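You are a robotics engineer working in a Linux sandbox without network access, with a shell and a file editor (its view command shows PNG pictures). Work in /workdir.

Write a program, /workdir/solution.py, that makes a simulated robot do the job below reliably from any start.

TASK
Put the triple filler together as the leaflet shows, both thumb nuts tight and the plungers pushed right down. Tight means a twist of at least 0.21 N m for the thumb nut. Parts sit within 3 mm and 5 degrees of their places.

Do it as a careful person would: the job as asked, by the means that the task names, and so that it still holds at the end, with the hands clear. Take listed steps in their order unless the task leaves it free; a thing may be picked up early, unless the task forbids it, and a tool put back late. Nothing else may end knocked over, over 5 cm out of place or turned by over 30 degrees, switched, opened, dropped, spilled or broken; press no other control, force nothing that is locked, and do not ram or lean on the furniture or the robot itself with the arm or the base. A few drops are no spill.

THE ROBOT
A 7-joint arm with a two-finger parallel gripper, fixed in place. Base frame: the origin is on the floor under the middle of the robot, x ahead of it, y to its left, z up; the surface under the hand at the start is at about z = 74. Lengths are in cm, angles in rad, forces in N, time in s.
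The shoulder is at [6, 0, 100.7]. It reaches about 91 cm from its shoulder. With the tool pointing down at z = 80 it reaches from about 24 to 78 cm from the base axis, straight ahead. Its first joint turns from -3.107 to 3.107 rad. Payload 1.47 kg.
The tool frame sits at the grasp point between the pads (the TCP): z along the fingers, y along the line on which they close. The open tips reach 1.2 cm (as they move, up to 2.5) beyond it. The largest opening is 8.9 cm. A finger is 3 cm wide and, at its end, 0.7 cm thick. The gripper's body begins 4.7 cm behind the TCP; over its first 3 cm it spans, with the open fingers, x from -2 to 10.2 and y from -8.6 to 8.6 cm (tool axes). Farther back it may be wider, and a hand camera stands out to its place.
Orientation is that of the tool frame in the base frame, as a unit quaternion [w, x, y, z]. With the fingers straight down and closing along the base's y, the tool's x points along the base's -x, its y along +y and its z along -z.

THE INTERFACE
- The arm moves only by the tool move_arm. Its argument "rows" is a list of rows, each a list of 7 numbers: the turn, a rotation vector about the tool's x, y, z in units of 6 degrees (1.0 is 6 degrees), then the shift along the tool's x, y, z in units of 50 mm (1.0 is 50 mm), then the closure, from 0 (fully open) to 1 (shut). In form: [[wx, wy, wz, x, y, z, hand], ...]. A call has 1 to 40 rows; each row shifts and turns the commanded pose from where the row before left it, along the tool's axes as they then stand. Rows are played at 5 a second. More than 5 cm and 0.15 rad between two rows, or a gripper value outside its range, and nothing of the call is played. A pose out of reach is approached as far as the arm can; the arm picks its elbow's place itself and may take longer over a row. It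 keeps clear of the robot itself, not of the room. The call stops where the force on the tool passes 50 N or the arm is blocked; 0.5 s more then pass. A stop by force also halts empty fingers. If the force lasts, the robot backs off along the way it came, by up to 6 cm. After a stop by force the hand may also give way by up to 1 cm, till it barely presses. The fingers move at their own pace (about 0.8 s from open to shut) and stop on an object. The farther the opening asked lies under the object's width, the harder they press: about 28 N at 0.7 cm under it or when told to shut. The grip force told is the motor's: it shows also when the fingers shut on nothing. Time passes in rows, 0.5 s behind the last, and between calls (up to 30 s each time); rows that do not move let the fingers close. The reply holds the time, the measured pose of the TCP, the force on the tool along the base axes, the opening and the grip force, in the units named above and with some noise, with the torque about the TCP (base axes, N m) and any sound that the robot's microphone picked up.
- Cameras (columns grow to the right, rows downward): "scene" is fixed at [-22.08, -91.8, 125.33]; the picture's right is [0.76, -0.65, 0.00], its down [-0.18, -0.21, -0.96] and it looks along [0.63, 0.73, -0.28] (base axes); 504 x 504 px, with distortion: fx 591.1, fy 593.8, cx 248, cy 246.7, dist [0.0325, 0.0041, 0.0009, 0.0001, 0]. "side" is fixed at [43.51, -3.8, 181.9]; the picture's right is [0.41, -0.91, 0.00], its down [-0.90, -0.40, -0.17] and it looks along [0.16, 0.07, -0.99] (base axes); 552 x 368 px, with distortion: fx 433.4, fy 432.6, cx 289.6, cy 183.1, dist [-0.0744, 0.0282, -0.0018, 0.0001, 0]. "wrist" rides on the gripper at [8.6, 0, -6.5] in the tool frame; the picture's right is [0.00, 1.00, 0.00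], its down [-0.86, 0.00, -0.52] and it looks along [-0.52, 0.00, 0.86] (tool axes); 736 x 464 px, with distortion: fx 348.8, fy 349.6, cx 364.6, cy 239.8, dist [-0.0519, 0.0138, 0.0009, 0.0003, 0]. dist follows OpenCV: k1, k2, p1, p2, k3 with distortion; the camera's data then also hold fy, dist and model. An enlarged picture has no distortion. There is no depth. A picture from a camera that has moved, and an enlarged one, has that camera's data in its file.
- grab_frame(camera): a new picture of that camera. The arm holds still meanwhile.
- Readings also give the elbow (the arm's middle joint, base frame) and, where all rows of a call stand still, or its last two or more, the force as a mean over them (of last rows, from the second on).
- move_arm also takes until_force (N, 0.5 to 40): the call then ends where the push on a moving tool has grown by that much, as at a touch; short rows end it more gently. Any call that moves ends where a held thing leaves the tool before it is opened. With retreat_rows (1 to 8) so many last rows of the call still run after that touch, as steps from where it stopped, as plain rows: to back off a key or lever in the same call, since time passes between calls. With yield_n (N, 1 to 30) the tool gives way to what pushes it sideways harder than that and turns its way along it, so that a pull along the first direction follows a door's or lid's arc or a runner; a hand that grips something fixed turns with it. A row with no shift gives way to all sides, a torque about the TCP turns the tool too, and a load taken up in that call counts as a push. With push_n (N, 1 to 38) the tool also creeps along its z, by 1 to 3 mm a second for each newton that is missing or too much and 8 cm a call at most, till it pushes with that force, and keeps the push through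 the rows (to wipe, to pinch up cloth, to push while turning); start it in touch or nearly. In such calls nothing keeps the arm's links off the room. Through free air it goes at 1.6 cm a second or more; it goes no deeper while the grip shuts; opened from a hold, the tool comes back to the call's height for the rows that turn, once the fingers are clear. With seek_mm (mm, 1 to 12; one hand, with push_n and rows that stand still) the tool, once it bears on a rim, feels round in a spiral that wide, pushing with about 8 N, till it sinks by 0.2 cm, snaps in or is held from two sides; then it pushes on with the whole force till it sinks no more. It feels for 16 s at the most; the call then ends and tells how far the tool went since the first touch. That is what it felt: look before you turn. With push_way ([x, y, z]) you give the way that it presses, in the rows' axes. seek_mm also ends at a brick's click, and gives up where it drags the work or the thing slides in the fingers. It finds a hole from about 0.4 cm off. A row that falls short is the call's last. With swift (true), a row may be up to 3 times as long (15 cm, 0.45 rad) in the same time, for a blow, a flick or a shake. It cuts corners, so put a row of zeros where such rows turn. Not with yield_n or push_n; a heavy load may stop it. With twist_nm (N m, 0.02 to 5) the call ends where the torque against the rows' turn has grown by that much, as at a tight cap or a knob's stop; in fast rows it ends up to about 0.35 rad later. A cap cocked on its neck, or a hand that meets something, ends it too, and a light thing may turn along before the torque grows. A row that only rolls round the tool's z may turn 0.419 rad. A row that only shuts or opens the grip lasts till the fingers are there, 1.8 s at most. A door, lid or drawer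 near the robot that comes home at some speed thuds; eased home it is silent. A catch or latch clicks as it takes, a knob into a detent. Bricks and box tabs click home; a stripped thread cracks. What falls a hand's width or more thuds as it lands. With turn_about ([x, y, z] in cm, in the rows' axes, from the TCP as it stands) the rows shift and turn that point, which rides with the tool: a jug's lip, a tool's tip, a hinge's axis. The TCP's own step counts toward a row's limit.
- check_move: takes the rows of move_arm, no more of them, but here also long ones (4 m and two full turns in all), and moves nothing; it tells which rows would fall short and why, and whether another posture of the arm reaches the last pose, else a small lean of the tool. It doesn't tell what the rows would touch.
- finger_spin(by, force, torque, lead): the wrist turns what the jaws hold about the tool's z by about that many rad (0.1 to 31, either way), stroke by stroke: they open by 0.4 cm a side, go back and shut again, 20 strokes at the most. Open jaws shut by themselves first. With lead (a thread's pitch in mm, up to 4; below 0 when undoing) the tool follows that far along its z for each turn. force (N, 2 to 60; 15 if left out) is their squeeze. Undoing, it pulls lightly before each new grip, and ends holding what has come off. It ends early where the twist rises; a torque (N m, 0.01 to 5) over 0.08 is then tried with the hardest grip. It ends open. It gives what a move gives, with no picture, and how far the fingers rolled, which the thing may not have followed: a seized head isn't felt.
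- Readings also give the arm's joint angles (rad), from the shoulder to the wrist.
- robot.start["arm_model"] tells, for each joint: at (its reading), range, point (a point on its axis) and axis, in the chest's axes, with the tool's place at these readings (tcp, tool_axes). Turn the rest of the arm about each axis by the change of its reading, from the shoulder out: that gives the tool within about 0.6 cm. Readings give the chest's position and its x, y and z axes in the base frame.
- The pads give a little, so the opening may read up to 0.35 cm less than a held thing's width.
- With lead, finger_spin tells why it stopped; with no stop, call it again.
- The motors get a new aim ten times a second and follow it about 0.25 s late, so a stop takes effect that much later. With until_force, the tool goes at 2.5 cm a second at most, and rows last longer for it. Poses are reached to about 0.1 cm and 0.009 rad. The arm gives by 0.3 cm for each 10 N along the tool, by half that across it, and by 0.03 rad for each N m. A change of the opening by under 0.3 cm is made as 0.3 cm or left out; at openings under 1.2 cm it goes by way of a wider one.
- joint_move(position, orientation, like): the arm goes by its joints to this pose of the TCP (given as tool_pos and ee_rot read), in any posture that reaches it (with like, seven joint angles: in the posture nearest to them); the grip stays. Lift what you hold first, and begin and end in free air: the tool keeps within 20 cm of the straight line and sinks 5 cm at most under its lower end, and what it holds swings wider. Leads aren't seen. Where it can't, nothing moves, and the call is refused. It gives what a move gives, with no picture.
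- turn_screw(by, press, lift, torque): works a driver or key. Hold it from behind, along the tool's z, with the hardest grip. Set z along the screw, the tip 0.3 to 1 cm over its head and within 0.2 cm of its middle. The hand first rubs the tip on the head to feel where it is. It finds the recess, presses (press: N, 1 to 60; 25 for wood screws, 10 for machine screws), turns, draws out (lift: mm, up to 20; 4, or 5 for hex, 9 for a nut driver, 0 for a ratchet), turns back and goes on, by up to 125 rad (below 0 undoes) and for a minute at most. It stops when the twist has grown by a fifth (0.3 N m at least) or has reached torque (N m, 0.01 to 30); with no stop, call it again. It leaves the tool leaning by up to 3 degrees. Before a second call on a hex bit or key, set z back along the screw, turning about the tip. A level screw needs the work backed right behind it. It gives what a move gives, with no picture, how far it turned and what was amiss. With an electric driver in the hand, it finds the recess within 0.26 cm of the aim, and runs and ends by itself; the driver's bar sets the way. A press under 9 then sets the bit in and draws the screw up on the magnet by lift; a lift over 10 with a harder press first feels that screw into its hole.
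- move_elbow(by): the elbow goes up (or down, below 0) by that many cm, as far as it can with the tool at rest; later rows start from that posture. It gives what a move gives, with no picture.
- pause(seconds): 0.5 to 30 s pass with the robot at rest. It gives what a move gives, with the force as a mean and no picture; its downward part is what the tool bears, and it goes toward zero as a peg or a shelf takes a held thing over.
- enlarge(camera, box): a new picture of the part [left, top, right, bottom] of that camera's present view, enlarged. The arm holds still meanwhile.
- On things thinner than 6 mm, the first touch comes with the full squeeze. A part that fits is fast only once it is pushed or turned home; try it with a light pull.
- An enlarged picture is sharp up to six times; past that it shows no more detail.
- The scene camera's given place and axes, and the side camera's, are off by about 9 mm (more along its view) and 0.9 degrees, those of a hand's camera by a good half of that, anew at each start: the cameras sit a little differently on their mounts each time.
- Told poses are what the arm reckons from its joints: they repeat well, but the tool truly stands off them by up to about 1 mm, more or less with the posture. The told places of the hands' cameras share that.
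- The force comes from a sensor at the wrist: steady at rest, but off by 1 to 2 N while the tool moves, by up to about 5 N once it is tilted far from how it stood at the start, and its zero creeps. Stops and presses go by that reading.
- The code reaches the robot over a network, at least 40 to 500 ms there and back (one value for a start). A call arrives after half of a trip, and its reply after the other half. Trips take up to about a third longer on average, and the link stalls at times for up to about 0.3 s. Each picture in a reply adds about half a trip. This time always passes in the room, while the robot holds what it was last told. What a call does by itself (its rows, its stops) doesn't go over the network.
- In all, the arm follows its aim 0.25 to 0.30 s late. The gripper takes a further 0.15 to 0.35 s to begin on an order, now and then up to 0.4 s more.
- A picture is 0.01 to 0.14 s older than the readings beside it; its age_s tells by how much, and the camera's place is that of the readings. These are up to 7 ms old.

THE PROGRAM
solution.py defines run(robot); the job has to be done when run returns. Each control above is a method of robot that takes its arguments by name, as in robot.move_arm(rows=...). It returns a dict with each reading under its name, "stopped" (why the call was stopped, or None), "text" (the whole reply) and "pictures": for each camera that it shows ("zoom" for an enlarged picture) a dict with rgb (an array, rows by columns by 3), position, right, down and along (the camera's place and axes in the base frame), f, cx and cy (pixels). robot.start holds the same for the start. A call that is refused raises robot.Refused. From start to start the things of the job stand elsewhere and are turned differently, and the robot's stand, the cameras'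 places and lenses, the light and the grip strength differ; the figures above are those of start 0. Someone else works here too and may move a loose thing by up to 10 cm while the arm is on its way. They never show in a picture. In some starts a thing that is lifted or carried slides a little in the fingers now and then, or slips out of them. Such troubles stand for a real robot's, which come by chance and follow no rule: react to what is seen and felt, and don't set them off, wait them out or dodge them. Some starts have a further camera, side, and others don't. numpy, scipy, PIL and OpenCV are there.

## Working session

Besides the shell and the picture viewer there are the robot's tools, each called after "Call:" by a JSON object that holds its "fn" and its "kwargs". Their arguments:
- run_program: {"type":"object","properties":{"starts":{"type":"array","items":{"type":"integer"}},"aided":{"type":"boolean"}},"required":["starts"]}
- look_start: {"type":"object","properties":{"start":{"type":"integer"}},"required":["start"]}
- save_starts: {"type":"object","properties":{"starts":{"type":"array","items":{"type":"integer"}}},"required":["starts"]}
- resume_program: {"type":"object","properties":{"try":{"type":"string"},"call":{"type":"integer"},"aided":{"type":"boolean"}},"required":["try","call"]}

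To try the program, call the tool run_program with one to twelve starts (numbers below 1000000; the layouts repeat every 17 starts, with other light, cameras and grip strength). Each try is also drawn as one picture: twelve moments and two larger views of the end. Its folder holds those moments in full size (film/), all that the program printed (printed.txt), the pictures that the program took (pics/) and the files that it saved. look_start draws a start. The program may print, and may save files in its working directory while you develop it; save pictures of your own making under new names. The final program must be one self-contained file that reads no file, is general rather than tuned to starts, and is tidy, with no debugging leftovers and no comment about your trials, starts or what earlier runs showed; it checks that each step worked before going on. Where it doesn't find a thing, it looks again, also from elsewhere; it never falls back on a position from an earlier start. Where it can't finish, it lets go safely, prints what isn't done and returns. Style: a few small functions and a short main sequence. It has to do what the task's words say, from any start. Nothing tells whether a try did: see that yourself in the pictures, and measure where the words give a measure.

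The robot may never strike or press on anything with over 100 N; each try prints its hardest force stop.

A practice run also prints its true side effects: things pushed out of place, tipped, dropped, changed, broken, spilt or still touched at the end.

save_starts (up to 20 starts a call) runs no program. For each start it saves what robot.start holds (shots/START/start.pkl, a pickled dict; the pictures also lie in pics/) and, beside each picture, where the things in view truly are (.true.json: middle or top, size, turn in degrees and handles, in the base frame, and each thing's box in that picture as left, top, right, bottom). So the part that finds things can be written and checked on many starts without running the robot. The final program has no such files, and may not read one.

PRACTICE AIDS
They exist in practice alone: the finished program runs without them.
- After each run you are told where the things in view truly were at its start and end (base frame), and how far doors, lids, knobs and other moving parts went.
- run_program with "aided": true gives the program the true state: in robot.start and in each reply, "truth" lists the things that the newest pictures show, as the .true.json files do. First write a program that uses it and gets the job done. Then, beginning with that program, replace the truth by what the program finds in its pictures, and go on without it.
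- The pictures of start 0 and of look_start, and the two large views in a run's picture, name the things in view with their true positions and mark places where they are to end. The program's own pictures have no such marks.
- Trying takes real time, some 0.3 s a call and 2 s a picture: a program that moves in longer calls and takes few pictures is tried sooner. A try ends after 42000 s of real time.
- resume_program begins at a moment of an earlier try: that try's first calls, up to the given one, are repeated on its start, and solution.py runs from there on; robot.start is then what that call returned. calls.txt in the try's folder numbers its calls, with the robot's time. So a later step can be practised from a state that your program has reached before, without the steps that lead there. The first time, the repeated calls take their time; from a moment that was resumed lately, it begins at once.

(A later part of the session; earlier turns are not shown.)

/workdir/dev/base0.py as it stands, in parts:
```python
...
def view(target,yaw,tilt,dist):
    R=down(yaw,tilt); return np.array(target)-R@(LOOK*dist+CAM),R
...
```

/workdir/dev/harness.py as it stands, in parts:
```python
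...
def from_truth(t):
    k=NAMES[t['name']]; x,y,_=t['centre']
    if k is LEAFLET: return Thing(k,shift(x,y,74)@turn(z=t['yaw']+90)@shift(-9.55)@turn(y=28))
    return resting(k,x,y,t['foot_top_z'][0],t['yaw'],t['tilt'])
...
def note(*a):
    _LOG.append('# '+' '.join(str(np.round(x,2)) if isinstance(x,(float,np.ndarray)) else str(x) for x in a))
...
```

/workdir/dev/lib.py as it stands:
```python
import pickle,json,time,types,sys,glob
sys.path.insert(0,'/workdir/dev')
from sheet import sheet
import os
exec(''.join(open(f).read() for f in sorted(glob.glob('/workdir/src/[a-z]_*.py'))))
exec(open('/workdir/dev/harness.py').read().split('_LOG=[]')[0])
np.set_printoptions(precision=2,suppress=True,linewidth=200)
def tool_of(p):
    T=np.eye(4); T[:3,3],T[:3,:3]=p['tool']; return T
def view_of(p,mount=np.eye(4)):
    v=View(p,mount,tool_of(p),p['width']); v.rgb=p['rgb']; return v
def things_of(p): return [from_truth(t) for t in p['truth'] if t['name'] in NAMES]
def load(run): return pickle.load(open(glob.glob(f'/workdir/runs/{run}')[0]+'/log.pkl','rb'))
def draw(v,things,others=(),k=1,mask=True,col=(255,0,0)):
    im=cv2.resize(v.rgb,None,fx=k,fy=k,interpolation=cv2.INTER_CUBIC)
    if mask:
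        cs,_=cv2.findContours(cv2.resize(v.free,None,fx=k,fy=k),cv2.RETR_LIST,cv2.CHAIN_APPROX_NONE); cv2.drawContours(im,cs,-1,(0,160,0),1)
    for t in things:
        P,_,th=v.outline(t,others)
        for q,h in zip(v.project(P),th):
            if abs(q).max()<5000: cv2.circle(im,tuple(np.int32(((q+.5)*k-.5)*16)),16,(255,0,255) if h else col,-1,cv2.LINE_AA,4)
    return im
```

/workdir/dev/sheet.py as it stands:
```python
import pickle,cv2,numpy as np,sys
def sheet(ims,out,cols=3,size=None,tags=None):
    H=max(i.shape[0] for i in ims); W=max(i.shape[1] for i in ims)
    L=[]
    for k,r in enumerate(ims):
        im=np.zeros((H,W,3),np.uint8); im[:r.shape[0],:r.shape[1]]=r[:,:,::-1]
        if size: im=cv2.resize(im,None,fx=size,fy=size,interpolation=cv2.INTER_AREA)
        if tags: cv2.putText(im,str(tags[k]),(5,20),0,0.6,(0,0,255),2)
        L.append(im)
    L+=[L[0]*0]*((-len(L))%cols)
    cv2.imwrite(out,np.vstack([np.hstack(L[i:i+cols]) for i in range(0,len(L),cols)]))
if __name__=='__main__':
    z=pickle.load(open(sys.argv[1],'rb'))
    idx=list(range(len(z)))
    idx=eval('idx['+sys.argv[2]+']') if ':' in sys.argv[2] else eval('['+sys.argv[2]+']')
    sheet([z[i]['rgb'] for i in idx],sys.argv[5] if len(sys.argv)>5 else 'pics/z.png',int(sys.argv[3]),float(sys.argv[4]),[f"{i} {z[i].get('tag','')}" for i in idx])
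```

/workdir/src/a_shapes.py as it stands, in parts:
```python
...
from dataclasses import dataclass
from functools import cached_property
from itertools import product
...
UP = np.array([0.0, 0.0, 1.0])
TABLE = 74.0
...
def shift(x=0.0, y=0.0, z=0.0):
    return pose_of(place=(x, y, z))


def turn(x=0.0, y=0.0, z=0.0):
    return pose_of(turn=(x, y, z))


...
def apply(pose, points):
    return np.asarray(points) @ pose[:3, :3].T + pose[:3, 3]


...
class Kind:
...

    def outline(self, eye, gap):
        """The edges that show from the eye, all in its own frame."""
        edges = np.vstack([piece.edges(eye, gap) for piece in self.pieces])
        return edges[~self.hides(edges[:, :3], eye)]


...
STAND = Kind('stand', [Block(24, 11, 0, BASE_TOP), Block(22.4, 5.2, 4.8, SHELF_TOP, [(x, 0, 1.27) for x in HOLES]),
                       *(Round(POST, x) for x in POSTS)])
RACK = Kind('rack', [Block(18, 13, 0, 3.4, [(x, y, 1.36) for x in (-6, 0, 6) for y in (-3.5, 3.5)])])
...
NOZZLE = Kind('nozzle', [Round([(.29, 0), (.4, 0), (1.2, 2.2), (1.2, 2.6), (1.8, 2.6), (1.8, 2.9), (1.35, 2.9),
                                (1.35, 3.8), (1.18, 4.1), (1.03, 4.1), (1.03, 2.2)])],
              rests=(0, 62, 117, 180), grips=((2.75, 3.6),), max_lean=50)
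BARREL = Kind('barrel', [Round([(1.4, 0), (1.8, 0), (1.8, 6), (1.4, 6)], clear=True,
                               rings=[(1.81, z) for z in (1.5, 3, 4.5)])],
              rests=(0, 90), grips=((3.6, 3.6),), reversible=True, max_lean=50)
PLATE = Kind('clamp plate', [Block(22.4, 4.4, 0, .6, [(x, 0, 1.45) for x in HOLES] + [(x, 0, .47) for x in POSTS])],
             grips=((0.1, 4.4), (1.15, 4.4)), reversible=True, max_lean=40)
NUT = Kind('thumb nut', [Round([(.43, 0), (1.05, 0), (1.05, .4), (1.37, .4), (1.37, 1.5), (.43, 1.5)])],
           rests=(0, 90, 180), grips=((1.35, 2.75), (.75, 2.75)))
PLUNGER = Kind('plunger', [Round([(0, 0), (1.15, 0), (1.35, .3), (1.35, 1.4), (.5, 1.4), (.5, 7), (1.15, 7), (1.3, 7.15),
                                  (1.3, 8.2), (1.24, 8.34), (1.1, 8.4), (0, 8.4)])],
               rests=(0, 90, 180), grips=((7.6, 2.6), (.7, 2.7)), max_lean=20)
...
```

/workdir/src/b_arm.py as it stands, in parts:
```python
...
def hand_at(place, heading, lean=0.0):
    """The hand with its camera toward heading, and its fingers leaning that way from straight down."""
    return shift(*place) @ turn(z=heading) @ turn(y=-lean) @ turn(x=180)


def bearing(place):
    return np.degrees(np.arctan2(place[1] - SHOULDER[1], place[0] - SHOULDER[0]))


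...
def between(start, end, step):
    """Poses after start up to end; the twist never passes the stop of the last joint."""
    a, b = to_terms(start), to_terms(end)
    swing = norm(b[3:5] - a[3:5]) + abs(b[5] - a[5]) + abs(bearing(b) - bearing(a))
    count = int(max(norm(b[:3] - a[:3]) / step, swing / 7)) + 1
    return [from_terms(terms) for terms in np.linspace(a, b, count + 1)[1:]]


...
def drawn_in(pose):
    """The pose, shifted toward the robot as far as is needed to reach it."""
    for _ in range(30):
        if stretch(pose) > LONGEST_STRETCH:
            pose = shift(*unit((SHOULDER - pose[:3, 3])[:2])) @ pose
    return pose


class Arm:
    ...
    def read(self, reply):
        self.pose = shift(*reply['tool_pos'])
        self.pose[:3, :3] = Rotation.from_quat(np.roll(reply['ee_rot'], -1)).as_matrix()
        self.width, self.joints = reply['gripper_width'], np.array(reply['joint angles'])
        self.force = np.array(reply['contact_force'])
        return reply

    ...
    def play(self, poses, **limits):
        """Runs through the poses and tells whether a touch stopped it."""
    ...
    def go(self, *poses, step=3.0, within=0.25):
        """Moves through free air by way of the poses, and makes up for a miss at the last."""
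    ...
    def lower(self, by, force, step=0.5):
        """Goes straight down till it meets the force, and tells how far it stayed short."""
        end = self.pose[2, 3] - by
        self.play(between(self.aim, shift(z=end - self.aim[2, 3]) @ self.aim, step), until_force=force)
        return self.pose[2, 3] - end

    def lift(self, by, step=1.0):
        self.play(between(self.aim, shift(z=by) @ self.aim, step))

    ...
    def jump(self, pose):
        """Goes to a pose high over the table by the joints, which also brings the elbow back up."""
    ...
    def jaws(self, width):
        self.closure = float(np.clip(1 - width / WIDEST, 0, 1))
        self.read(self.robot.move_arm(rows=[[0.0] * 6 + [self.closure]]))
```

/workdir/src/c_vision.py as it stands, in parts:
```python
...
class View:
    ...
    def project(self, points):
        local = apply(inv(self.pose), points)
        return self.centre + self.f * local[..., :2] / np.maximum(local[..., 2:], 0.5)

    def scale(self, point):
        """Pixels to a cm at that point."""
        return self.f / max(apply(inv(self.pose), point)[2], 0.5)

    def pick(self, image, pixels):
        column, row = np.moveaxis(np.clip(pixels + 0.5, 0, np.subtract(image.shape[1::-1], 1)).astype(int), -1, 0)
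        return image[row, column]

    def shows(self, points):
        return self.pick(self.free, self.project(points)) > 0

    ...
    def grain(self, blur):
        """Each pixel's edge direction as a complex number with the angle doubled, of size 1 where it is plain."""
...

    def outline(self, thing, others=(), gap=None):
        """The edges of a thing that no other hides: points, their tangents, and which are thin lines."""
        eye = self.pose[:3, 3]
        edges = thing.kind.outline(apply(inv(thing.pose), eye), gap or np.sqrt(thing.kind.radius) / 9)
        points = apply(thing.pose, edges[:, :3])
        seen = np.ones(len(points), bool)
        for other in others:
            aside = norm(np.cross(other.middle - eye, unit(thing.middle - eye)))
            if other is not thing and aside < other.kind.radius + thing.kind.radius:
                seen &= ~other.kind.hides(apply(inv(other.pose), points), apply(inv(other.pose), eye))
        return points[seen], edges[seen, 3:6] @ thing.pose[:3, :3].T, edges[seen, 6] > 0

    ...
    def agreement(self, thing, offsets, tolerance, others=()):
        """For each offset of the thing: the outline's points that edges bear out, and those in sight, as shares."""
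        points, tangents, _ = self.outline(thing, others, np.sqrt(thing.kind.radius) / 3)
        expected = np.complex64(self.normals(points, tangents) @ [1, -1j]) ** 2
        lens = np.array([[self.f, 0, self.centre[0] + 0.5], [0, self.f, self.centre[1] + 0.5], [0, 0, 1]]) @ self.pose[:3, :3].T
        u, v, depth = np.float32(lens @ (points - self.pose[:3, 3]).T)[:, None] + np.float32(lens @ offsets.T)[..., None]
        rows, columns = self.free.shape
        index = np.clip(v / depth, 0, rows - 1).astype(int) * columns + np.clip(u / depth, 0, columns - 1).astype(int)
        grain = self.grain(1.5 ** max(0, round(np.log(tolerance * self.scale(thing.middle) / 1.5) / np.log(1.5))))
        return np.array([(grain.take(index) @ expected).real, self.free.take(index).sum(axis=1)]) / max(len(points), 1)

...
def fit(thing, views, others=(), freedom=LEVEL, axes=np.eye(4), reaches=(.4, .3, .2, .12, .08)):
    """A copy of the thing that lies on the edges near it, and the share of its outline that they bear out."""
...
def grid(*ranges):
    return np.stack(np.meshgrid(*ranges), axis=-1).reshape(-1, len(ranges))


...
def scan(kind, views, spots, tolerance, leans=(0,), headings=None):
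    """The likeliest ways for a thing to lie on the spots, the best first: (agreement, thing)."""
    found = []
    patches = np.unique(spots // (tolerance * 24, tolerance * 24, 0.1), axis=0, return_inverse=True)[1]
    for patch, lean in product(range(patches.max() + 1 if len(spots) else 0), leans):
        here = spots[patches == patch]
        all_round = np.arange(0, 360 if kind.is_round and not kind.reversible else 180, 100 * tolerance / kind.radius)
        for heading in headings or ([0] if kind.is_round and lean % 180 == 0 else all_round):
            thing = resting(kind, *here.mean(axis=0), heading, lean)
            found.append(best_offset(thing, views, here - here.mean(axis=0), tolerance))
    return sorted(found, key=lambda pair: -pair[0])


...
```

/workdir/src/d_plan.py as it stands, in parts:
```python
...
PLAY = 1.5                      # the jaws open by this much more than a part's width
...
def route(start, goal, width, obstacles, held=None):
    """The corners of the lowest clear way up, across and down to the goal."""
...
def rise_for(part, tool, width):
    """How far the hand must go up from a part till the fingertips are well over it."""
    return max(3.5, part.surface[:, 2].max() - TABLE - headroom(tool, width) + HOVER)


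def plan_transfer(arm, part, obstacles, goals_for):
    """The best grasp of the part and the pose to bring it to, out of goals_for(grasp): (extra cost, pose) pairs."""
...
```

```bash
cd /workdir && python3 - <<'EOF'
s=open('src/a_shapes.py').read()
s=s.replace("from functools import cached_property","from functools import cached_property, lru_cache")
s=s.replace('''    def outline(self, eye, gap):
        """The edges that show from the eye, all in its own frame."""
''','''    @lru_cache(4096)
    def outline(self, eye, gap):
        """The edges that show from the eye, all in its own frame."""
        eye = np.array(eye)
''')
open('src/a_shapes.py','w').write(s)
s=open('src/c_vision.py').read()
s=s.replace("def outline(self, thing, others=(), gap=None):","def outline(self, thing, others=(), coarse=False):")
s=s.replace('''        edges = thing.kind.outline(apply(inv(thing.pose), eye), gap or np.sqrt(thing.kind.radius) / 9)
''','''        cell = 2 ** round(np.log2(norm(eye - thing.middle) / (6 if coarse else 40)))
        edges = thing.kind.outline(tuple((apply(inv(thing.pose), eye) // cell + 0.5) * cell),
                                   np.sqrt(thing.kind.radius) / (3 if coarse else 9))
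''')
s=s.replace("self.outline(thing, others, np.sqrt(thing.kind.radius) / 3)","self.outline(thing, others, coarse=True)")
s=s.replace('''    def outline(self, thing''','''    def is_blank(self, points, radius):
        """Which points are seen to have next to no edges round them."""
        side = int(1.4 * radius * self.scale(points.mean(axis=0))) + 1
        share = cv2.blur(np.float32((abs(self.grain(1)) > 0.5) | (self.free == 0)), (side, side))
        return self.shows(points) & (self.pick(share, self.project(points)) < 0.08)

    def outline(self, thing''')
s=s.replace('''    found = []
    patches''','''    found = []
    spots = spots[~np.any([view.is_blank(spots + min(kind.height / 2, 2) * UP, min(kind.radius, 6)) for view in views], axis=0)]
    patches''')
open('src/c_vision.py','w').write(s)
EOF
cat > dev/t6.py <<'EOF'
from lib import *
import cProfile
ims=[]
for s in eval(sys.argv[1]):
    L=load(f'00[69]_start{s}'); T=list({(t.kind,tuple(t.middle)):t for p in L[:3] for t in things_of(p)}.values())
    M,pose=np.load(f'/workdir/dev/mount{s}.npy')
    V=[view_of(p,M) for p in L[:3]]; out=[]
    for kind,tol,z in ((RACK,.7,0),(PLATE,.7,1.6),(BARREL,.3,0),(PLUNGER,.3,0),(NOZZLE,.3,0),(NUT,.3,0)):
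        t0=time.time()
        F=scan(kind,V,grid(np.arange(32,95,tol),np.arange(-60,60,tol),[TABLE+z]),tol)
        tr=[t for t in T if t.kind is kind]
        good=[max([(a,t) for a,t in F if norm(t.middle-u.middle)<1]+[(0,u)],key=lambda p:p[0]) for u in tr]
        bad=[(a,t) for a,t in F if min(norm(t.middle-u.middle) for u in tr)>3][:3]
        f=lambda G:' '.join('%.2f/%.2f'%(a,fit(t,V,[o for o in T if o.kind is not kind and norm(o.middle-t.middle)>2])[1]) for a,t in G)
        out.append('%s %.1fs %s | %s'%(kind.name[-5:],time.time()-t0,f(good),f(bad[:1])))
    print(s,' ;'.join(out))
    g=abs(V[1].grain(1)); ims.append(np.uint8(np.dstack([g]*3)*255))
sheet(ims[:4],'/workdir/pics/z.png',2)
EOF
python3 dev/t6.py "(0,3,5,14,8,6)"
```

```text
0 rack 2.1s 0.71/0.61 | 0.35/0.26 ;plate 1.9s 0.67/0.69 | 0.38/0.28 ;arrel 0.4s 0.54/0.36 0.60/0.35 0.54/0.36 | 0.47/0.13 ;unger 0.3s 0.66/0.53 0.72/0.55 0.53/0.40 | 0.44/0.28 ;ozzle 0.3s 0.71/0.60 0.75/0.55 0.77/0.60 | 0.54/0.47 ;b nut 0.2s 0.83/0.62 0.79/0.62 | 0.48/0.20
3 rack 1.6s 0.61/0.67 | 0.27/0.16 ;plate 1.3s 0.61/0.72 | 0.34/0.25 ;arrel 0.3s 0.52/0.43 0.56/0.41 0.59/0.46 | 0.48/0.18 ;unger 0.2s 0.75/0.64 0.49/0.46 0.36/0.39 | 0.49/0.24 ;ozzle 0.2s 0.64/0.42 0.77/0.61 0.72/0.59 | 0.52/0.22 ;b nut 0.2s 0.83/0.74 0.84/0.73 | 0.53/0.22
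5 rack 1.6s 0.62/0.45 | 0.32/0.14 ;plate 1.4s 0.60/0.39 | 0.35/0.19 ;arrel 0.3s 0.47/0.24 0.50/0.24 0.60/0.29 | 0.48/0.19 ;unger 0.2s 0.72/0.41 0.44/0.49 0.57/0.32 | 0.49/0.21 ;ozzle 0.2s 0.59/0.34 0.67/0.38 0.64/0.38 | 0.53/0.35 ;b nut 0.2s 0.70/0.35 0.69/0.34 | 0.58/0.53
14 rack 1.6s 0.69/0.69 | 0.33/0.22 ;plate 1.4s 0.70/0.71 | 0.47/0.41 ;arrel 0.3s 0.52/0.37 0.52/0.42 0.54/0.40 | 0.37/0.13 ;unger 0.2s 0.67/0.66 0.38/0.39 0.76/0.70 | 0.40/0.38 ;ozzle 0.2s 0.68/0.56 0.64/0.47 0.71/0.56 | 0.54/0.41 ;b nut 0.2s 0.82/0.77 0.83/0.75 | 0.53/0.47
8 rack 1.5s 0.66/0.62 | 0.34/0.35 ;plate 1.4s 0.72/0.73 | 0.52/0.46 ;arrel 0.3s 0.69/0.45 0.59/0.39 0.56/0.37 | 0.46/0.25 ;unger 0.2s 0.55/0.58 0.37/0.39 0.78/0.63 | 0.56/0.28 ;ozzle 0.2s 0.76/0.65 0.80/0.63 0.74/0.57 | 0.54/0.44 ;b nut 0.2s 0.63/0.71 0.80/0.68 | 0.51/0.32Traceback (most recent call last):
  File "/workdir/dev/t6.py", line 5, in <module>
    L=load(f'00[69]_start{s}'); T=list({(t.kind,tuple(t.middle)):t for p in L[:3] for t in things_of(p)}.values())
  File "/workdir/dev/lib.py", line 13, in load
    def load(run): return pickle.load(open(glob.glob(f'/workdir/runs/{run}')[0]+'/log.pkl','rb'))
                                      ~~~~^^^^^^^^^^^^^^^^^^^^^^^^^^^^^^^^^^^^^^^^^^^^^^^^^^^^^^
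FileNotFoundError: [Errno 2] No such file or directory: '/workdir/runs/006_start6/log.pkl'
```

View /workdir/pics/z.png

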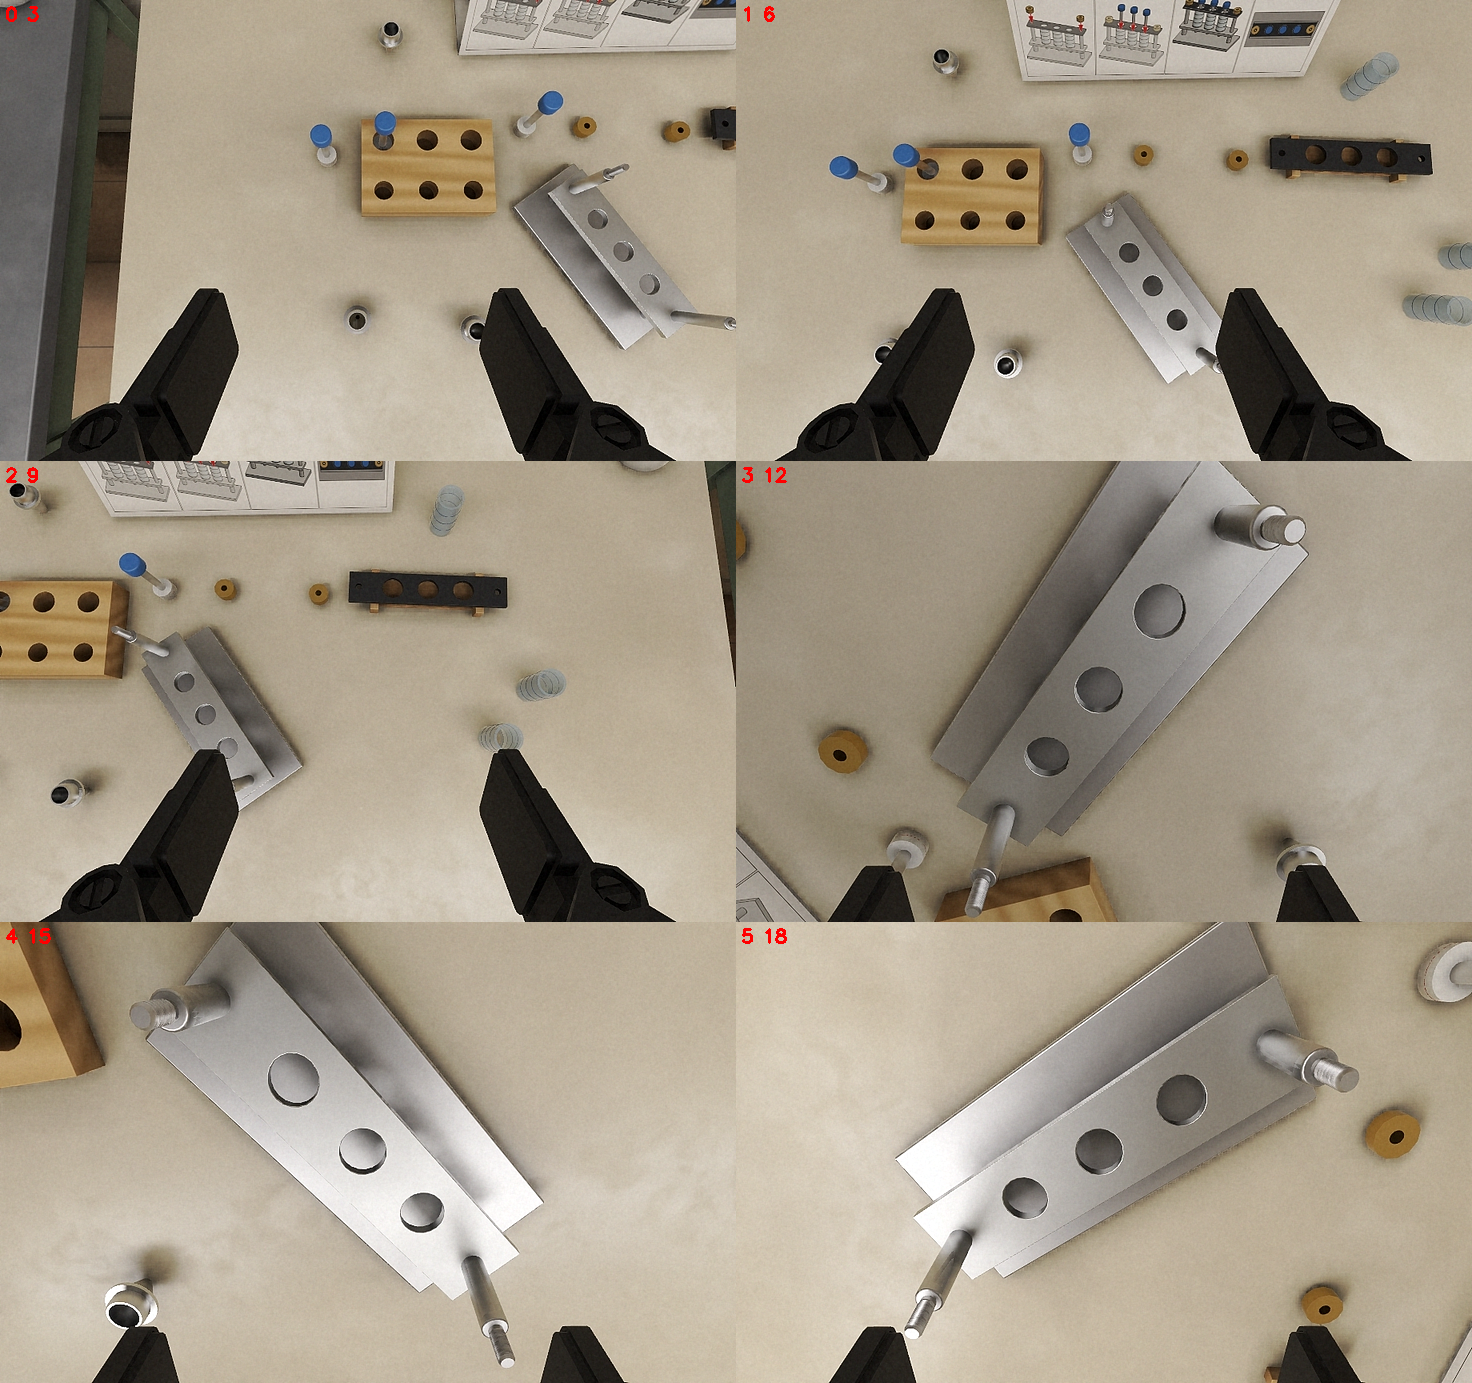

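```bash
cd /workdir && sed -i "s#glob.glob(f'/workdir/runs/{run}')\[0\]+'/log.pkl'#sorted(glob.glob(f'/workdir/runs/{run}/log.pkl'))[-1]#" dev/lib.py && cat > dev/aided3.py <<'EOF'

CAM=np.array([8.6,0,-6.5]); LOOK=np.array([-.5165,0,.8563])
def wz(arm,p,half):
    d=apply(inv(arm.pose),p)-CAM; z=d@LOOK
    u=364.6+349*d[1]/z; v=239.8+349*(d@[-.8563,0,-.5165])/z; h=half*349/z
    box=[max(0,u-h),max(0,v-h),min(736,u+h),min(464,v+h)]
    if box[2]-box[0]>10 and box[3]-box[1]>10: return arm.robot.enlarge(camera='wrist',box=list(map(float,box)))
def run(robot):
    arm=Arm(robot); T={}
    def survey(tiles):
      for e in ([52,26,120],[56,0,120],[52,-26,120]):
        arm.jump(hand_at(e,0,38)@shift(*-CAM)); arm.read(robot.pause(seconds=.5))
        for t in robot.enlarge(camera='wrist',box=[0,0,736,464])['truth']:
            T[(t['name'],tuple(t['centre']))]=from_truth(t)
        for u,v in product((0,356),(0,224)):
            if tiles: robot.enlarge(camera='wrist',box=[u,v,u+380,v+240])
    survey(False)
    W=list(T.values()); stand=[t for t in W if t.kind is STAND][0]; S=stand.pose[:3,3]
    for tw in (-100,0,100):
        arm.jump(drawn_in(hand_at(S+23*UP,bearing(S)+tw))); arm.read(robot.pause(seconds=.5)); wz(arm,S+5*UP,12)
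    arm.jump(hand_at((45,0,104),0,0)); rng=np.random.default_rng(int(S[0]*100))
    for kind,x,z in ((NOZZLE,0,6.6),(NOZZLE,5,6.6),(BARREL,0,8),(NUT,9.85,15),(NUT,-9.85,15),(PLUNGER,5,13.5),(PLUNGER,0,13.5),(PLATE,0,15)):
        try:
            part=[t for t in W if t.kind is kind][0]
            obst=np.vstack([t.surface for t in W if t is not part]); seat=stand.pose@shift(x,0,z)
            g,goal=plan_transfer(arm,part,obst,lambda g:[(0,seat@turn(z=a)) for a in range(0,360,15 if kind.is_round else 180)] if g.lean<=51 else [])
            w=g.width+PLAY; arm.jaws(w); rise=rise_for(part,g.tool,w)
            arm.go(*route(arm.aim,shift(z=rise)@g.tool,w,np.vstack([obst,part.surface])),within=.15)
            W.remove(part)
            arm.lower(rise,8); arm.jaws(0); wz(arm,part.middle,4 if kind.is_round else 12); arm.lift(3)
            way=route(arm.aim,goal@inv(g.held.pose),g.width,obst,g.held)
            way=[p for a,b in zip([arm.aim,*way],way) for p in between(a,b,3)]
            arm.play(way[:int(len(way)*rng.uniform(.3,1))]); wz(arm,apply(arm.pose,g.held.middle),4 if kind.is_round else 12)
            arm.jaws(7); arm.go(drawn_in(shift(z=95-arm.aim[2,3])@arm.aim))
        except Exception as e: note('EXC',repr(e)); arm.jaws(7); arm.go(drawn_in(shift(z=95-arm.aim[2,3])@arm.aim))
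    arm.jaws(8.9); survey(True)
EOF
cat src/a_shapes.py src/b_arm.py src/d_plan.py dev/aided3.py dev/harness.py > solution.py
```

```text
(no output)
```

Call:
{"fn": "run_program", "kwargs": {"starts": [17,20,22,25,28,32], "aided": true}}

```text
start 17: the program ran to its end; ended at 188 s after 123 calls; force stops 0; side effects: tf nut0 was dropped, not set down; tf plate was dropped, not set down; tf plunger0 was dropped, not set down; tf plunger1 was dropped, not set down; picture: runs/010_start17/film.png
truly, at the start (base frame, cm): filler stand middle [51.6, 6.0, 81.1], turned -87.0 degrees; filler nozzle middle [65.9, -0.4, 76.0], turned 108.0 degrees; filler barrel middle [55.5, -12.1, 77.0], turned -31.0 degrees; filler plunger middle [55.5, 37.6, 78.2], turned -165.0 degrees; filler nozzle middle [78.1, 21.9, 76.0], turned -96.0 degrees; filler barrel middle [62.4, -7.9, 77.0], turned 117.0 degrees; filler plunger middle [53.1, 23.6, 78.2], turned -132.0 degrees; filler nozzle middle [66.3, 12.4, 76.0], turned 133.0 degrees; filler barrel middle [71.7, -11.6, 77.0], turned -2.0 degrees; filler plunger middle [69.2, 23.4, 78.8], turned -94.0 degrees; clamp plate middle [71.1, -27.3, 75.9], turned -89.0 degrees; thumb nut middle [77.5, 12.6, 74.7], turned 142.0 degrees; thumb nut middle [78.1, 5.2, 74.7], turned -44.0 degrees; filler rack middle [66.2, 29.7, 75.7], turned -94.0 degrees
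truly, at the end (base frame, cm): filler stand middle [51.6, 6.0, 81.1], turned -87.0 degrees; filler nozzle middle [61.1, 1.7, 76.0], turned 104.0 degrees; filler barrel middle [52.4, 3.5, 82.6], turned -6.0 degrees; filler plunger middle [63.4, 19.2, 75.3], turned 78.0 degrees; filler nozzle middle [56.4, 4.7, 77.3], turned -167.0 degrees; filler barrel middle [63.8, -6.6, 77.0], turned 138.0 degrees; filler plunger middle [53.8, 28.6, 75.3], turned 171.0 degrees; filler nozzle middle [67.8, 11.8, 75.3], turned 112.0 degrees; filler barrel middle [72.5, -10.7, 77.0], turned 0.0 degrees; filler plunger middle [69.2, 23.5, 78.8], turned -94.0 degrees; clamp plate middle [64.0, -12.2, 75.0], turned -25.0 degrees; thumb nut middle [79.7, -27.1, 75.3], turned 36.0 degrees; thumb nut middle [81.8, 13.4, 74.7], turned -60.0 degrees; plate rest middle [71.2, -27.6, 74.8], turned -89.0 degrees
cpu 3 s, 37 pics, 123 lines

start 20: the program ran to its end; ended at 192 s after 122 calls; force stops 0; side effects: none; picture: runs/010_start20/film.png
truly, at the start (base frame, cm): filler stand middle [63.1, 2.8, 81.1], turned -92.0 degrees; filler nozzle middle [48.7, 19.2, 76.0], turned 42.0 degrees; filler barrel middle [46.1, 3.1, 77.0], turned 83.0 degrees; filler plunger middle [52.0, 33.1, 78.2], turned 41.0 degrees; filler nozzle middle [76.0, 13.8, 76.0], turned -122.0 degrees; filler barrel middle [51.6, -3.4, 77.0], turned 38.0 degrees; filler plunger middle [68.7, 26.1, 78.8], turned -88.0 degrees; filler nozzle middle [52.1, 7.6, 76.0], turned -112.0 degrees; filler barrel middle [48.6, -32.3, 77.0], turned -123.0 degrees; filler plunger middle [68.9, 20.1, 78.8], turned -88.0 degrees; clamp plate middle [64.9, -24.8, 75.9], turned -80.0 degrees; thumb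 nut middle [77.2, -3.5, 74.7], turned -106.0 degrees; thumb nut middle [79.9, 5.3, 74.7], turned 3.0 degrees
truly, at the end (base frame, cm): filler stand middle [63.1, 2.8, 81.1], turned -92.0 degrees; filler nozzle middle [62.7, 7.3, 80.5], turned -47.0 degrees; filler barrel middle [63.1, 2.9, 82.6], turned 79.0 degrees; filler plunger middle [58.9, 11.4, 79.5], turned 32.0 degrees; filler nozzle middle [63.0, -2.2, 79.0], turned 92.0 degrees; filler barrel middle [51.6, -3.4, 77.0], turned 38.0 degrees; filler plunger middle [62.9, 2.5, 83.7], turned -145.0 degrees; filler nozzle middle [52.1, 7.6, 76.0], turned -112.0 degrees; filler barrel middle [48.6, -32.3, 77.0], turned -123.0 degrees; filler plunger middle [68.9, 20.1, 78.8], turned -88.0 degrees; clamp plate middle [63.6, -7.0, 86.8], turned 2.0 degrees; thumb nut middle [59.4, -10.6, 75.3], turned -1.0 degrees; thumb nut middle [82.6, 9.7, 74.7], turned 3.0 degrees; plate rest middle [64.9, -24.8, 74.8], turned -80.0 degrees
cpu 3 s, 37 pics, 122 lines

start 22: the program ran to its end; ended at 177 s after 124 calls; force stops 0; side effects: tf nut0 was dropped, not set down; tf plunger1 was dropped, not set down; tf nut1 was dropped, not set down; picture: runs/010_start22/film.png
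truly, at the start (base frame, cm): filler stand middle [52.4, -7.6, 81.1], turned 104.0 degrees; filler nozzle middle [75.5, 10.7, 76.0], turned 25.0 degrees; filler barrel middle [79.2, -25.4, 77.0], turned -177.0 degrees; filler plunger middle [70.3, 26.5, 78.2], turned 82.0 degrees; filler nozzle middle [81.9, 25.1, 76.0], turned -155.0 degrees; filler barrel middle [52.1, -40.9, 77.0], turned -64.0 degrees; filler plunger middle [58.6, 24.0, 78.8], turned -102.0 degrees; filler nozzle middle [64.3, -1.1, 76.0], turned -174.0 degrees; filler barrel middle [53.3, -26.0, 77.0], turned 152.0 degrees; filler plunger middle [59.9, 10.0, 78.2], turned 64.0 degrees; clamp plate middle [65.9, -28.2, 75.9], turned -87.0 degrees; thumb nut middle [79.6, -10.3, 74.7], turned -90.0 degrees; thumb nut middle [76.0, -15.1, 74.7], turned 71.0 degrees; filler rack middle [55.1, 24.7, 75.7], turned -102.0 degrees
truly, at the end (base frame, cm): filler stand middle [52.4, -7.6, 81.1], turned 104.0 degrees; filler nozzle middle [52.4, -7.6, 79.0], turned -14.0 degrees; filler barrel middle [83.1, -15.2, 75.8], turned -6.0 degrees; filler plunger middle [58.3, 6.3, 75.3], turned 20.0 degrees; filler nozzle middle [76.2, 14.9, 76.0], turned -148.0 degrees; filler barrel middle [52.1, -40.9, 77.0], turned -64.0 degrees; filler plunger middle [55.1, 8.1, 75.3], turned 25.0 degrees; filler nozzle middle [66.2, -0.9, 75.3], turned 176.0 degrees; filler barrel middle [53.3, -26.0, 77.0], turned 152.0 degrees; filler plunger middle [59.9, 10.0, 78.2], turned 64.0 degrees; clamp plate middle [61.9, -8.3, 75.6], turned -83.0 degrees; thumb nut middle [68.9, -28.5, 75.0], turned -109.0 degrees; thumb nut middle [83.6, 36.7, 75.3], turned 105.0 degrees; plate rest middle [65.5, -28.2, 74.8],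 turned -87.0 degrees
cpu 3 s, 37 pics, 124 lines

start 25: the program ran to its end; ended at 199 s after 119 calls; force stops 0; side effects: tf nut1 was dropped, not set down; tf nut0 was dropped, not set down; tf plate was dropped, not set down; picture: runs/010_start25/film.png
truly, at the start (base frame, cm): filler stand middle [54.2, -9.3, 81.1], turned 85.0 degrees; filler nozzle middle [64.7, 0.3, 76.0], turned -102.0 degrees; filler barrel middle [55.4, -29.0, 77.0], turned 139.0 degrees; filler plunger middle [52.5, 11.7, 78.2], turned 94.0 degrees; filler nozzle middle [73.5, -9.7, 76.0], turned 105.0 degrees; filler barrel middle [81.7, -41.1, 77.0], turned 177.0 degrees; filler plunger middle [72.8, 18.0, 78.8], turned -90.0 degrees; filler nozzle middle [80.3, 10.2, 76.0], turned 175.0 degrees; filler barrel middle [51.8, -43.0, 77.0], turned -170.0 degrees; filler plunger middle [70.8, 4.8, 78.2], turned -144.0 degrees; clamp plate middle [70.5, -37.5, 75.9], turned -84.0 degrees; thumb nut middle [71.9, -1.1, 74.7], turned -73.0 degrees; thumb nut middle [72.5, -18.1, 74.7], turned -40.0 degrees
truly, at the end (base frame, cm): filler stand middle [54.2, -9.3, 81.1], turned 85.0 degrees; filler nozzle middle [66.8, 5.2, 75.3], turned -71.0 degrees; filler barrel middle [56.7, -42.2, 75.8], turned 54.0 degrees; filler plunger middle [44.7, 6.3, 75.3], turned 129.0 degrees; filler nozzle middle [67.7, -6.4, 75.3], turned 85.0 degrees; filler barrel middle [81.7, -41.1, 77.0], turned 177.0 degrees; filler plunger middle [53.7, 9.4, 75.3], turned 177.0 degrees; filler nozzle middle [80.3, 10.2, 76.0], turned 175.0 degrees; filler barrel middle [51.8, -43.0, 77.0], turned -170.0 degrees; filler plunger middle [70.8, 4.8, 78.2], turned -144.0 degrees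; clamp plate middle [61.3, -18.4, 74.9], turned -98.0 degrees; thumb nut middle [52.0, 10.9, 74.7], turned 61.0 degrees; thumb nut middle [60.9, -18.3, 75.2], turned -76.0 degrees; plate rest middle [70.5, -37.5, 74.8], turned -84.0 degrees
cpu 3 s, 35 pics, 121 lines

start 28: the program ran to its end; ended at 194 s after 122 calls; force stops 0; side effects: tf plunger0 was dropped, not set down; tf nut1 was dropped, not set down; tf plate was dropped, not set down; tf nut0 was dropped, not set down; picture: runs/010_start28/film.png
truly, at the start (base frame, cm): filler stand middle [63.5, 0.0, 81.1], turned -90.0 degrees; filler nozzle middle [81.7, 32.3, 76.0], turned -59.0 degrees; filler barrel middle [41.5, -25.6, 77.0], turned 82.0 degrees; filler plunger middle [54.1, 30.2, 78.2], turned -96.0 degrees; filler nozzle middle [42.3, 11.8, 76.0], turned 125.0 degrees; filler barrel middle [58.7, -25.6, 77.0], turned -174.0 degrees; filler plunger middle [57.1, 23.7, 78.2], turned 66.0 degrees; filler nozzle middle [65.5, 15.8, 76.0], turned -2.0 degrees; filler barrel middle [55.3, -17.3, 77.0], turned 108.0 degrees; filler plunger middle [70.0, 21.0, 78.8], turned -90.0 degrees; clamp plate middle [74.3, -27.6, 75.9], turned -97.0 degrees; thumb nut middle [78.4, 1.1, 74.7], turned 6.0 degrees; thumb nut middle [76.0, -4.4, 74.7], turned -159.0 degrees; filler rack middle [66.5, 27.0, 75.7], turned -90.0 degrees
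truly, at the end (base frame, cm): filler stand middle [63.5, 0.0, 81.1], turned -90.0 degrees; filler nozzle middle [63.5, 0.0, 79.0], turned -75.0 degrees; filler barrel middle [55.9, -2.9, 75.8], turned 176.0 degrees; filler plunger middle [27.6, 3.2, 75.3], turned -141.0 degrees; filler nozzle middle [52.3, 0.4, 76.0], turned -134.0 degrees; filler barrel middle [58.7, -25.6, 77.0], turned -174.0 degrees; filler plunger middle [48.6, 10.3, 75.3], turned 45.0 degrees; filler nozzle middle [65.5, 15.8, 76.0], turned -2.0 degrees; filler barrel middle [55.3, -17.3, 77.0], turned 108.0 degrees; filler plunger middle [70.0, 21.0, 78.8], turned -90.0 degrees; clamp plate middle [69.4, -8.9, 76.1], turned -100.0 degrees; thumb nut middle [71.6, -3.3, 75.3], turned -77.0 degrees; thumb nut middle [71.6, -0.3, 74.7], turned -160.0 degrees; plate rest middle [74.3, -27.6, 74.8], turned -97.0 degrees
cpu 3 s, 36 pics, 123 lines

start 32: the program ran to its end; ended at 165 s after 120 calls; force stops 0; side effects: tf plate was dropped, not set down; tf nut0 was dropped, not set down; tf nut1 was dropped, not set down; picture: runs/010_start32/film.png
truly, at the start (base frame, cm): filler stand middle [53.8, -11.5, 81.1], turned 180.0 degrees; filler nozzle middle [53.3, 16.7, 76.0], turned -153.0 degrees; filler barrel middle [76.0, -14.8, 77.0], turned 145.0 degrees; filler plunger middle [70.6, 31.4, 78.8], turned -91.0 degrees; filler nozzle middle [76.8, 2.2, 76.0], turned -16.0 degrees; filler barrel middle [60.6, -37.4, 77.0], turned 59.0 degrees; filler plunger middle [46.0, 11.7, 78.2], turned -91.0 degrees; filler nozzle middle [59.2, -0.7, 76.0], turned 21.0 degrees; filler barrel middle [43.7, -32.2, 77.0], turned -112.0 degrees; filler plunger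 middle [62.3, 9.5, 78.2], turned 15.0 degrees; clamp plate middle [70.3, -36.1, 75.9], turned -97.0 degrees; thumb nut middle [66.4, -1.5, 74.7], turned 80.0 degrees; thumb nut middle [77.9, -6.0, 74.7], turned -102.0 degrees; filler rack middle [67.0, 25.5, 75.7], turned -91.0 degrees
truly, at the end (base frame, cm): filler stand middle [52.6, -13.1, 81.1], turned -175.0 degrees; filler nozzle middle [53.5, 5.4, 76.0], turned -147.0 degrees; filler barrel middle [70.5, -13.8, 77.0], turned 144.0 degrees; filler plunger middle [70.6, 31.4, 78.8], turned -100.0 degrees; filler nozzle middle [47.6, -13.6, 79.0], turned -7.0 degrees; filler barrel middle [60.6, -37.4, 77.0], turned 59.0 degrees; filler plunger middle [45.9, 11.8, 78.2], turned -85.0 degrees; filler nozzle middle [59.2, -0.7, 76.0], turned 21.0 degrees; filler barrel middle [43.7, -32.2, 77.0], turned -112.0 degrees; filler plunger middle [62.0, 9.6, 78.2], turned 18.0 degrees; clamp plate middle [55.4, -20.3, 75.0], turned 6.0 degrees; thumb nut middle [64.5, 9.2, 75.5], turned -30.0 degrees; thumb nut middle [87.9, 43.7, 74.7], turned 32.0 degrees; plate rest middle [70.3, -36.1, 74.8], turned -97.0 degrees
cpu 3 s, 35 pics, 122 lines
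```

```bash
cd /workdir && grep -h -E "EXC|stopped|heard" runs/010_start32/log.txt | cut -c1-250; grep -c EXC runs/010*/log.txt; python3 - <<'EOF'
import sys; sys.path.insert(0,'dev')
from lib import *
L=load('010_start32'); last=None
for p in L:
    S=[(t['centre'],t['yaw']) for t in p['truth'] if 'stand' in t['name']]
    if S and S!=last: print(p['n'],S); last=S
sheet([load(f'010_start{s}')[-10]['rgb'] for s in (17,20,22,25,28,32)],'pics/z.png',2)
EOF
```

```text
48 move_arm {'rows': 1} t73.5 p[70.89, -14.07, 95.14] F[0.3, 0.0, 0.2] T[-0.01, 0.05, -0.01] w6.99 g0.0 mean force: [0.57, 0.16, 0.17] | heard: thud
59 move_arm {'rows': 1} t88.7 p[66.34, -1.51, 91.06] F[0.3, -0.1, 0.3] T[0.0, 0.05, 0.0] w6.99 g0.0 mean force: [0.4, 0.01, 0.04] | heard: thud
69 move_arm {'rows': 1} t103.2 p[78.33, -6.02, 93.93] F[0.2, 0.5, 0.4] T[-0.08, 0.05, -0.01] w7.03 g0.0 mean force: [0.32, 0.41, 0.18] | heard: thud
76 move_arm {'rows': 4} t114.8 p[71.09, 31.58, 86.82] F[0.5, 0.3, 0.3] T[-0.05, 0.07, 0.0] w0.0 g14.5 stopped in row 4: the held thing left the tool; the commanded pose is now the measured one
# EXC Setback('stopped in row 4: the held thing left the tool; the commanded pose is now the measured one')
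85 move_arm {'rows': 5} t128.6 p[45.95, 11.74, 87.99] F[-0.1, 0.4, 0.4] T[-0.08, -0.01, 0.0] w0.0 g15.8 stopped in row 1: the held thing left the tool; the commanded pose is now the measured one
# EXC Setback('stopped in row 1: the held thing left the tool; the commanded pose is now the measured one')
97 move_arm {'rows': 1} t150.9 p[57.31, -16.68, 92.61] F[0.0, 0.1, 0.7] T[-0.01, 0.03, 0.01] w7.03 g0.0 mean force: [0.26, 0.15, 0.49] | heard: thud
runs/010_start17/log.txt:0
runs/010_start20/log.txt:0
runs/010_start22/log.txt:0
runs/010_start25/log.txt:2
runs/010_start28/log.txt:1
runs/010_start32/log.txt:2
3 [([53.8, -11.5, 81.1], 180.0)]
44 [([52.6, -13.1, 81.1], -175.0)]
```

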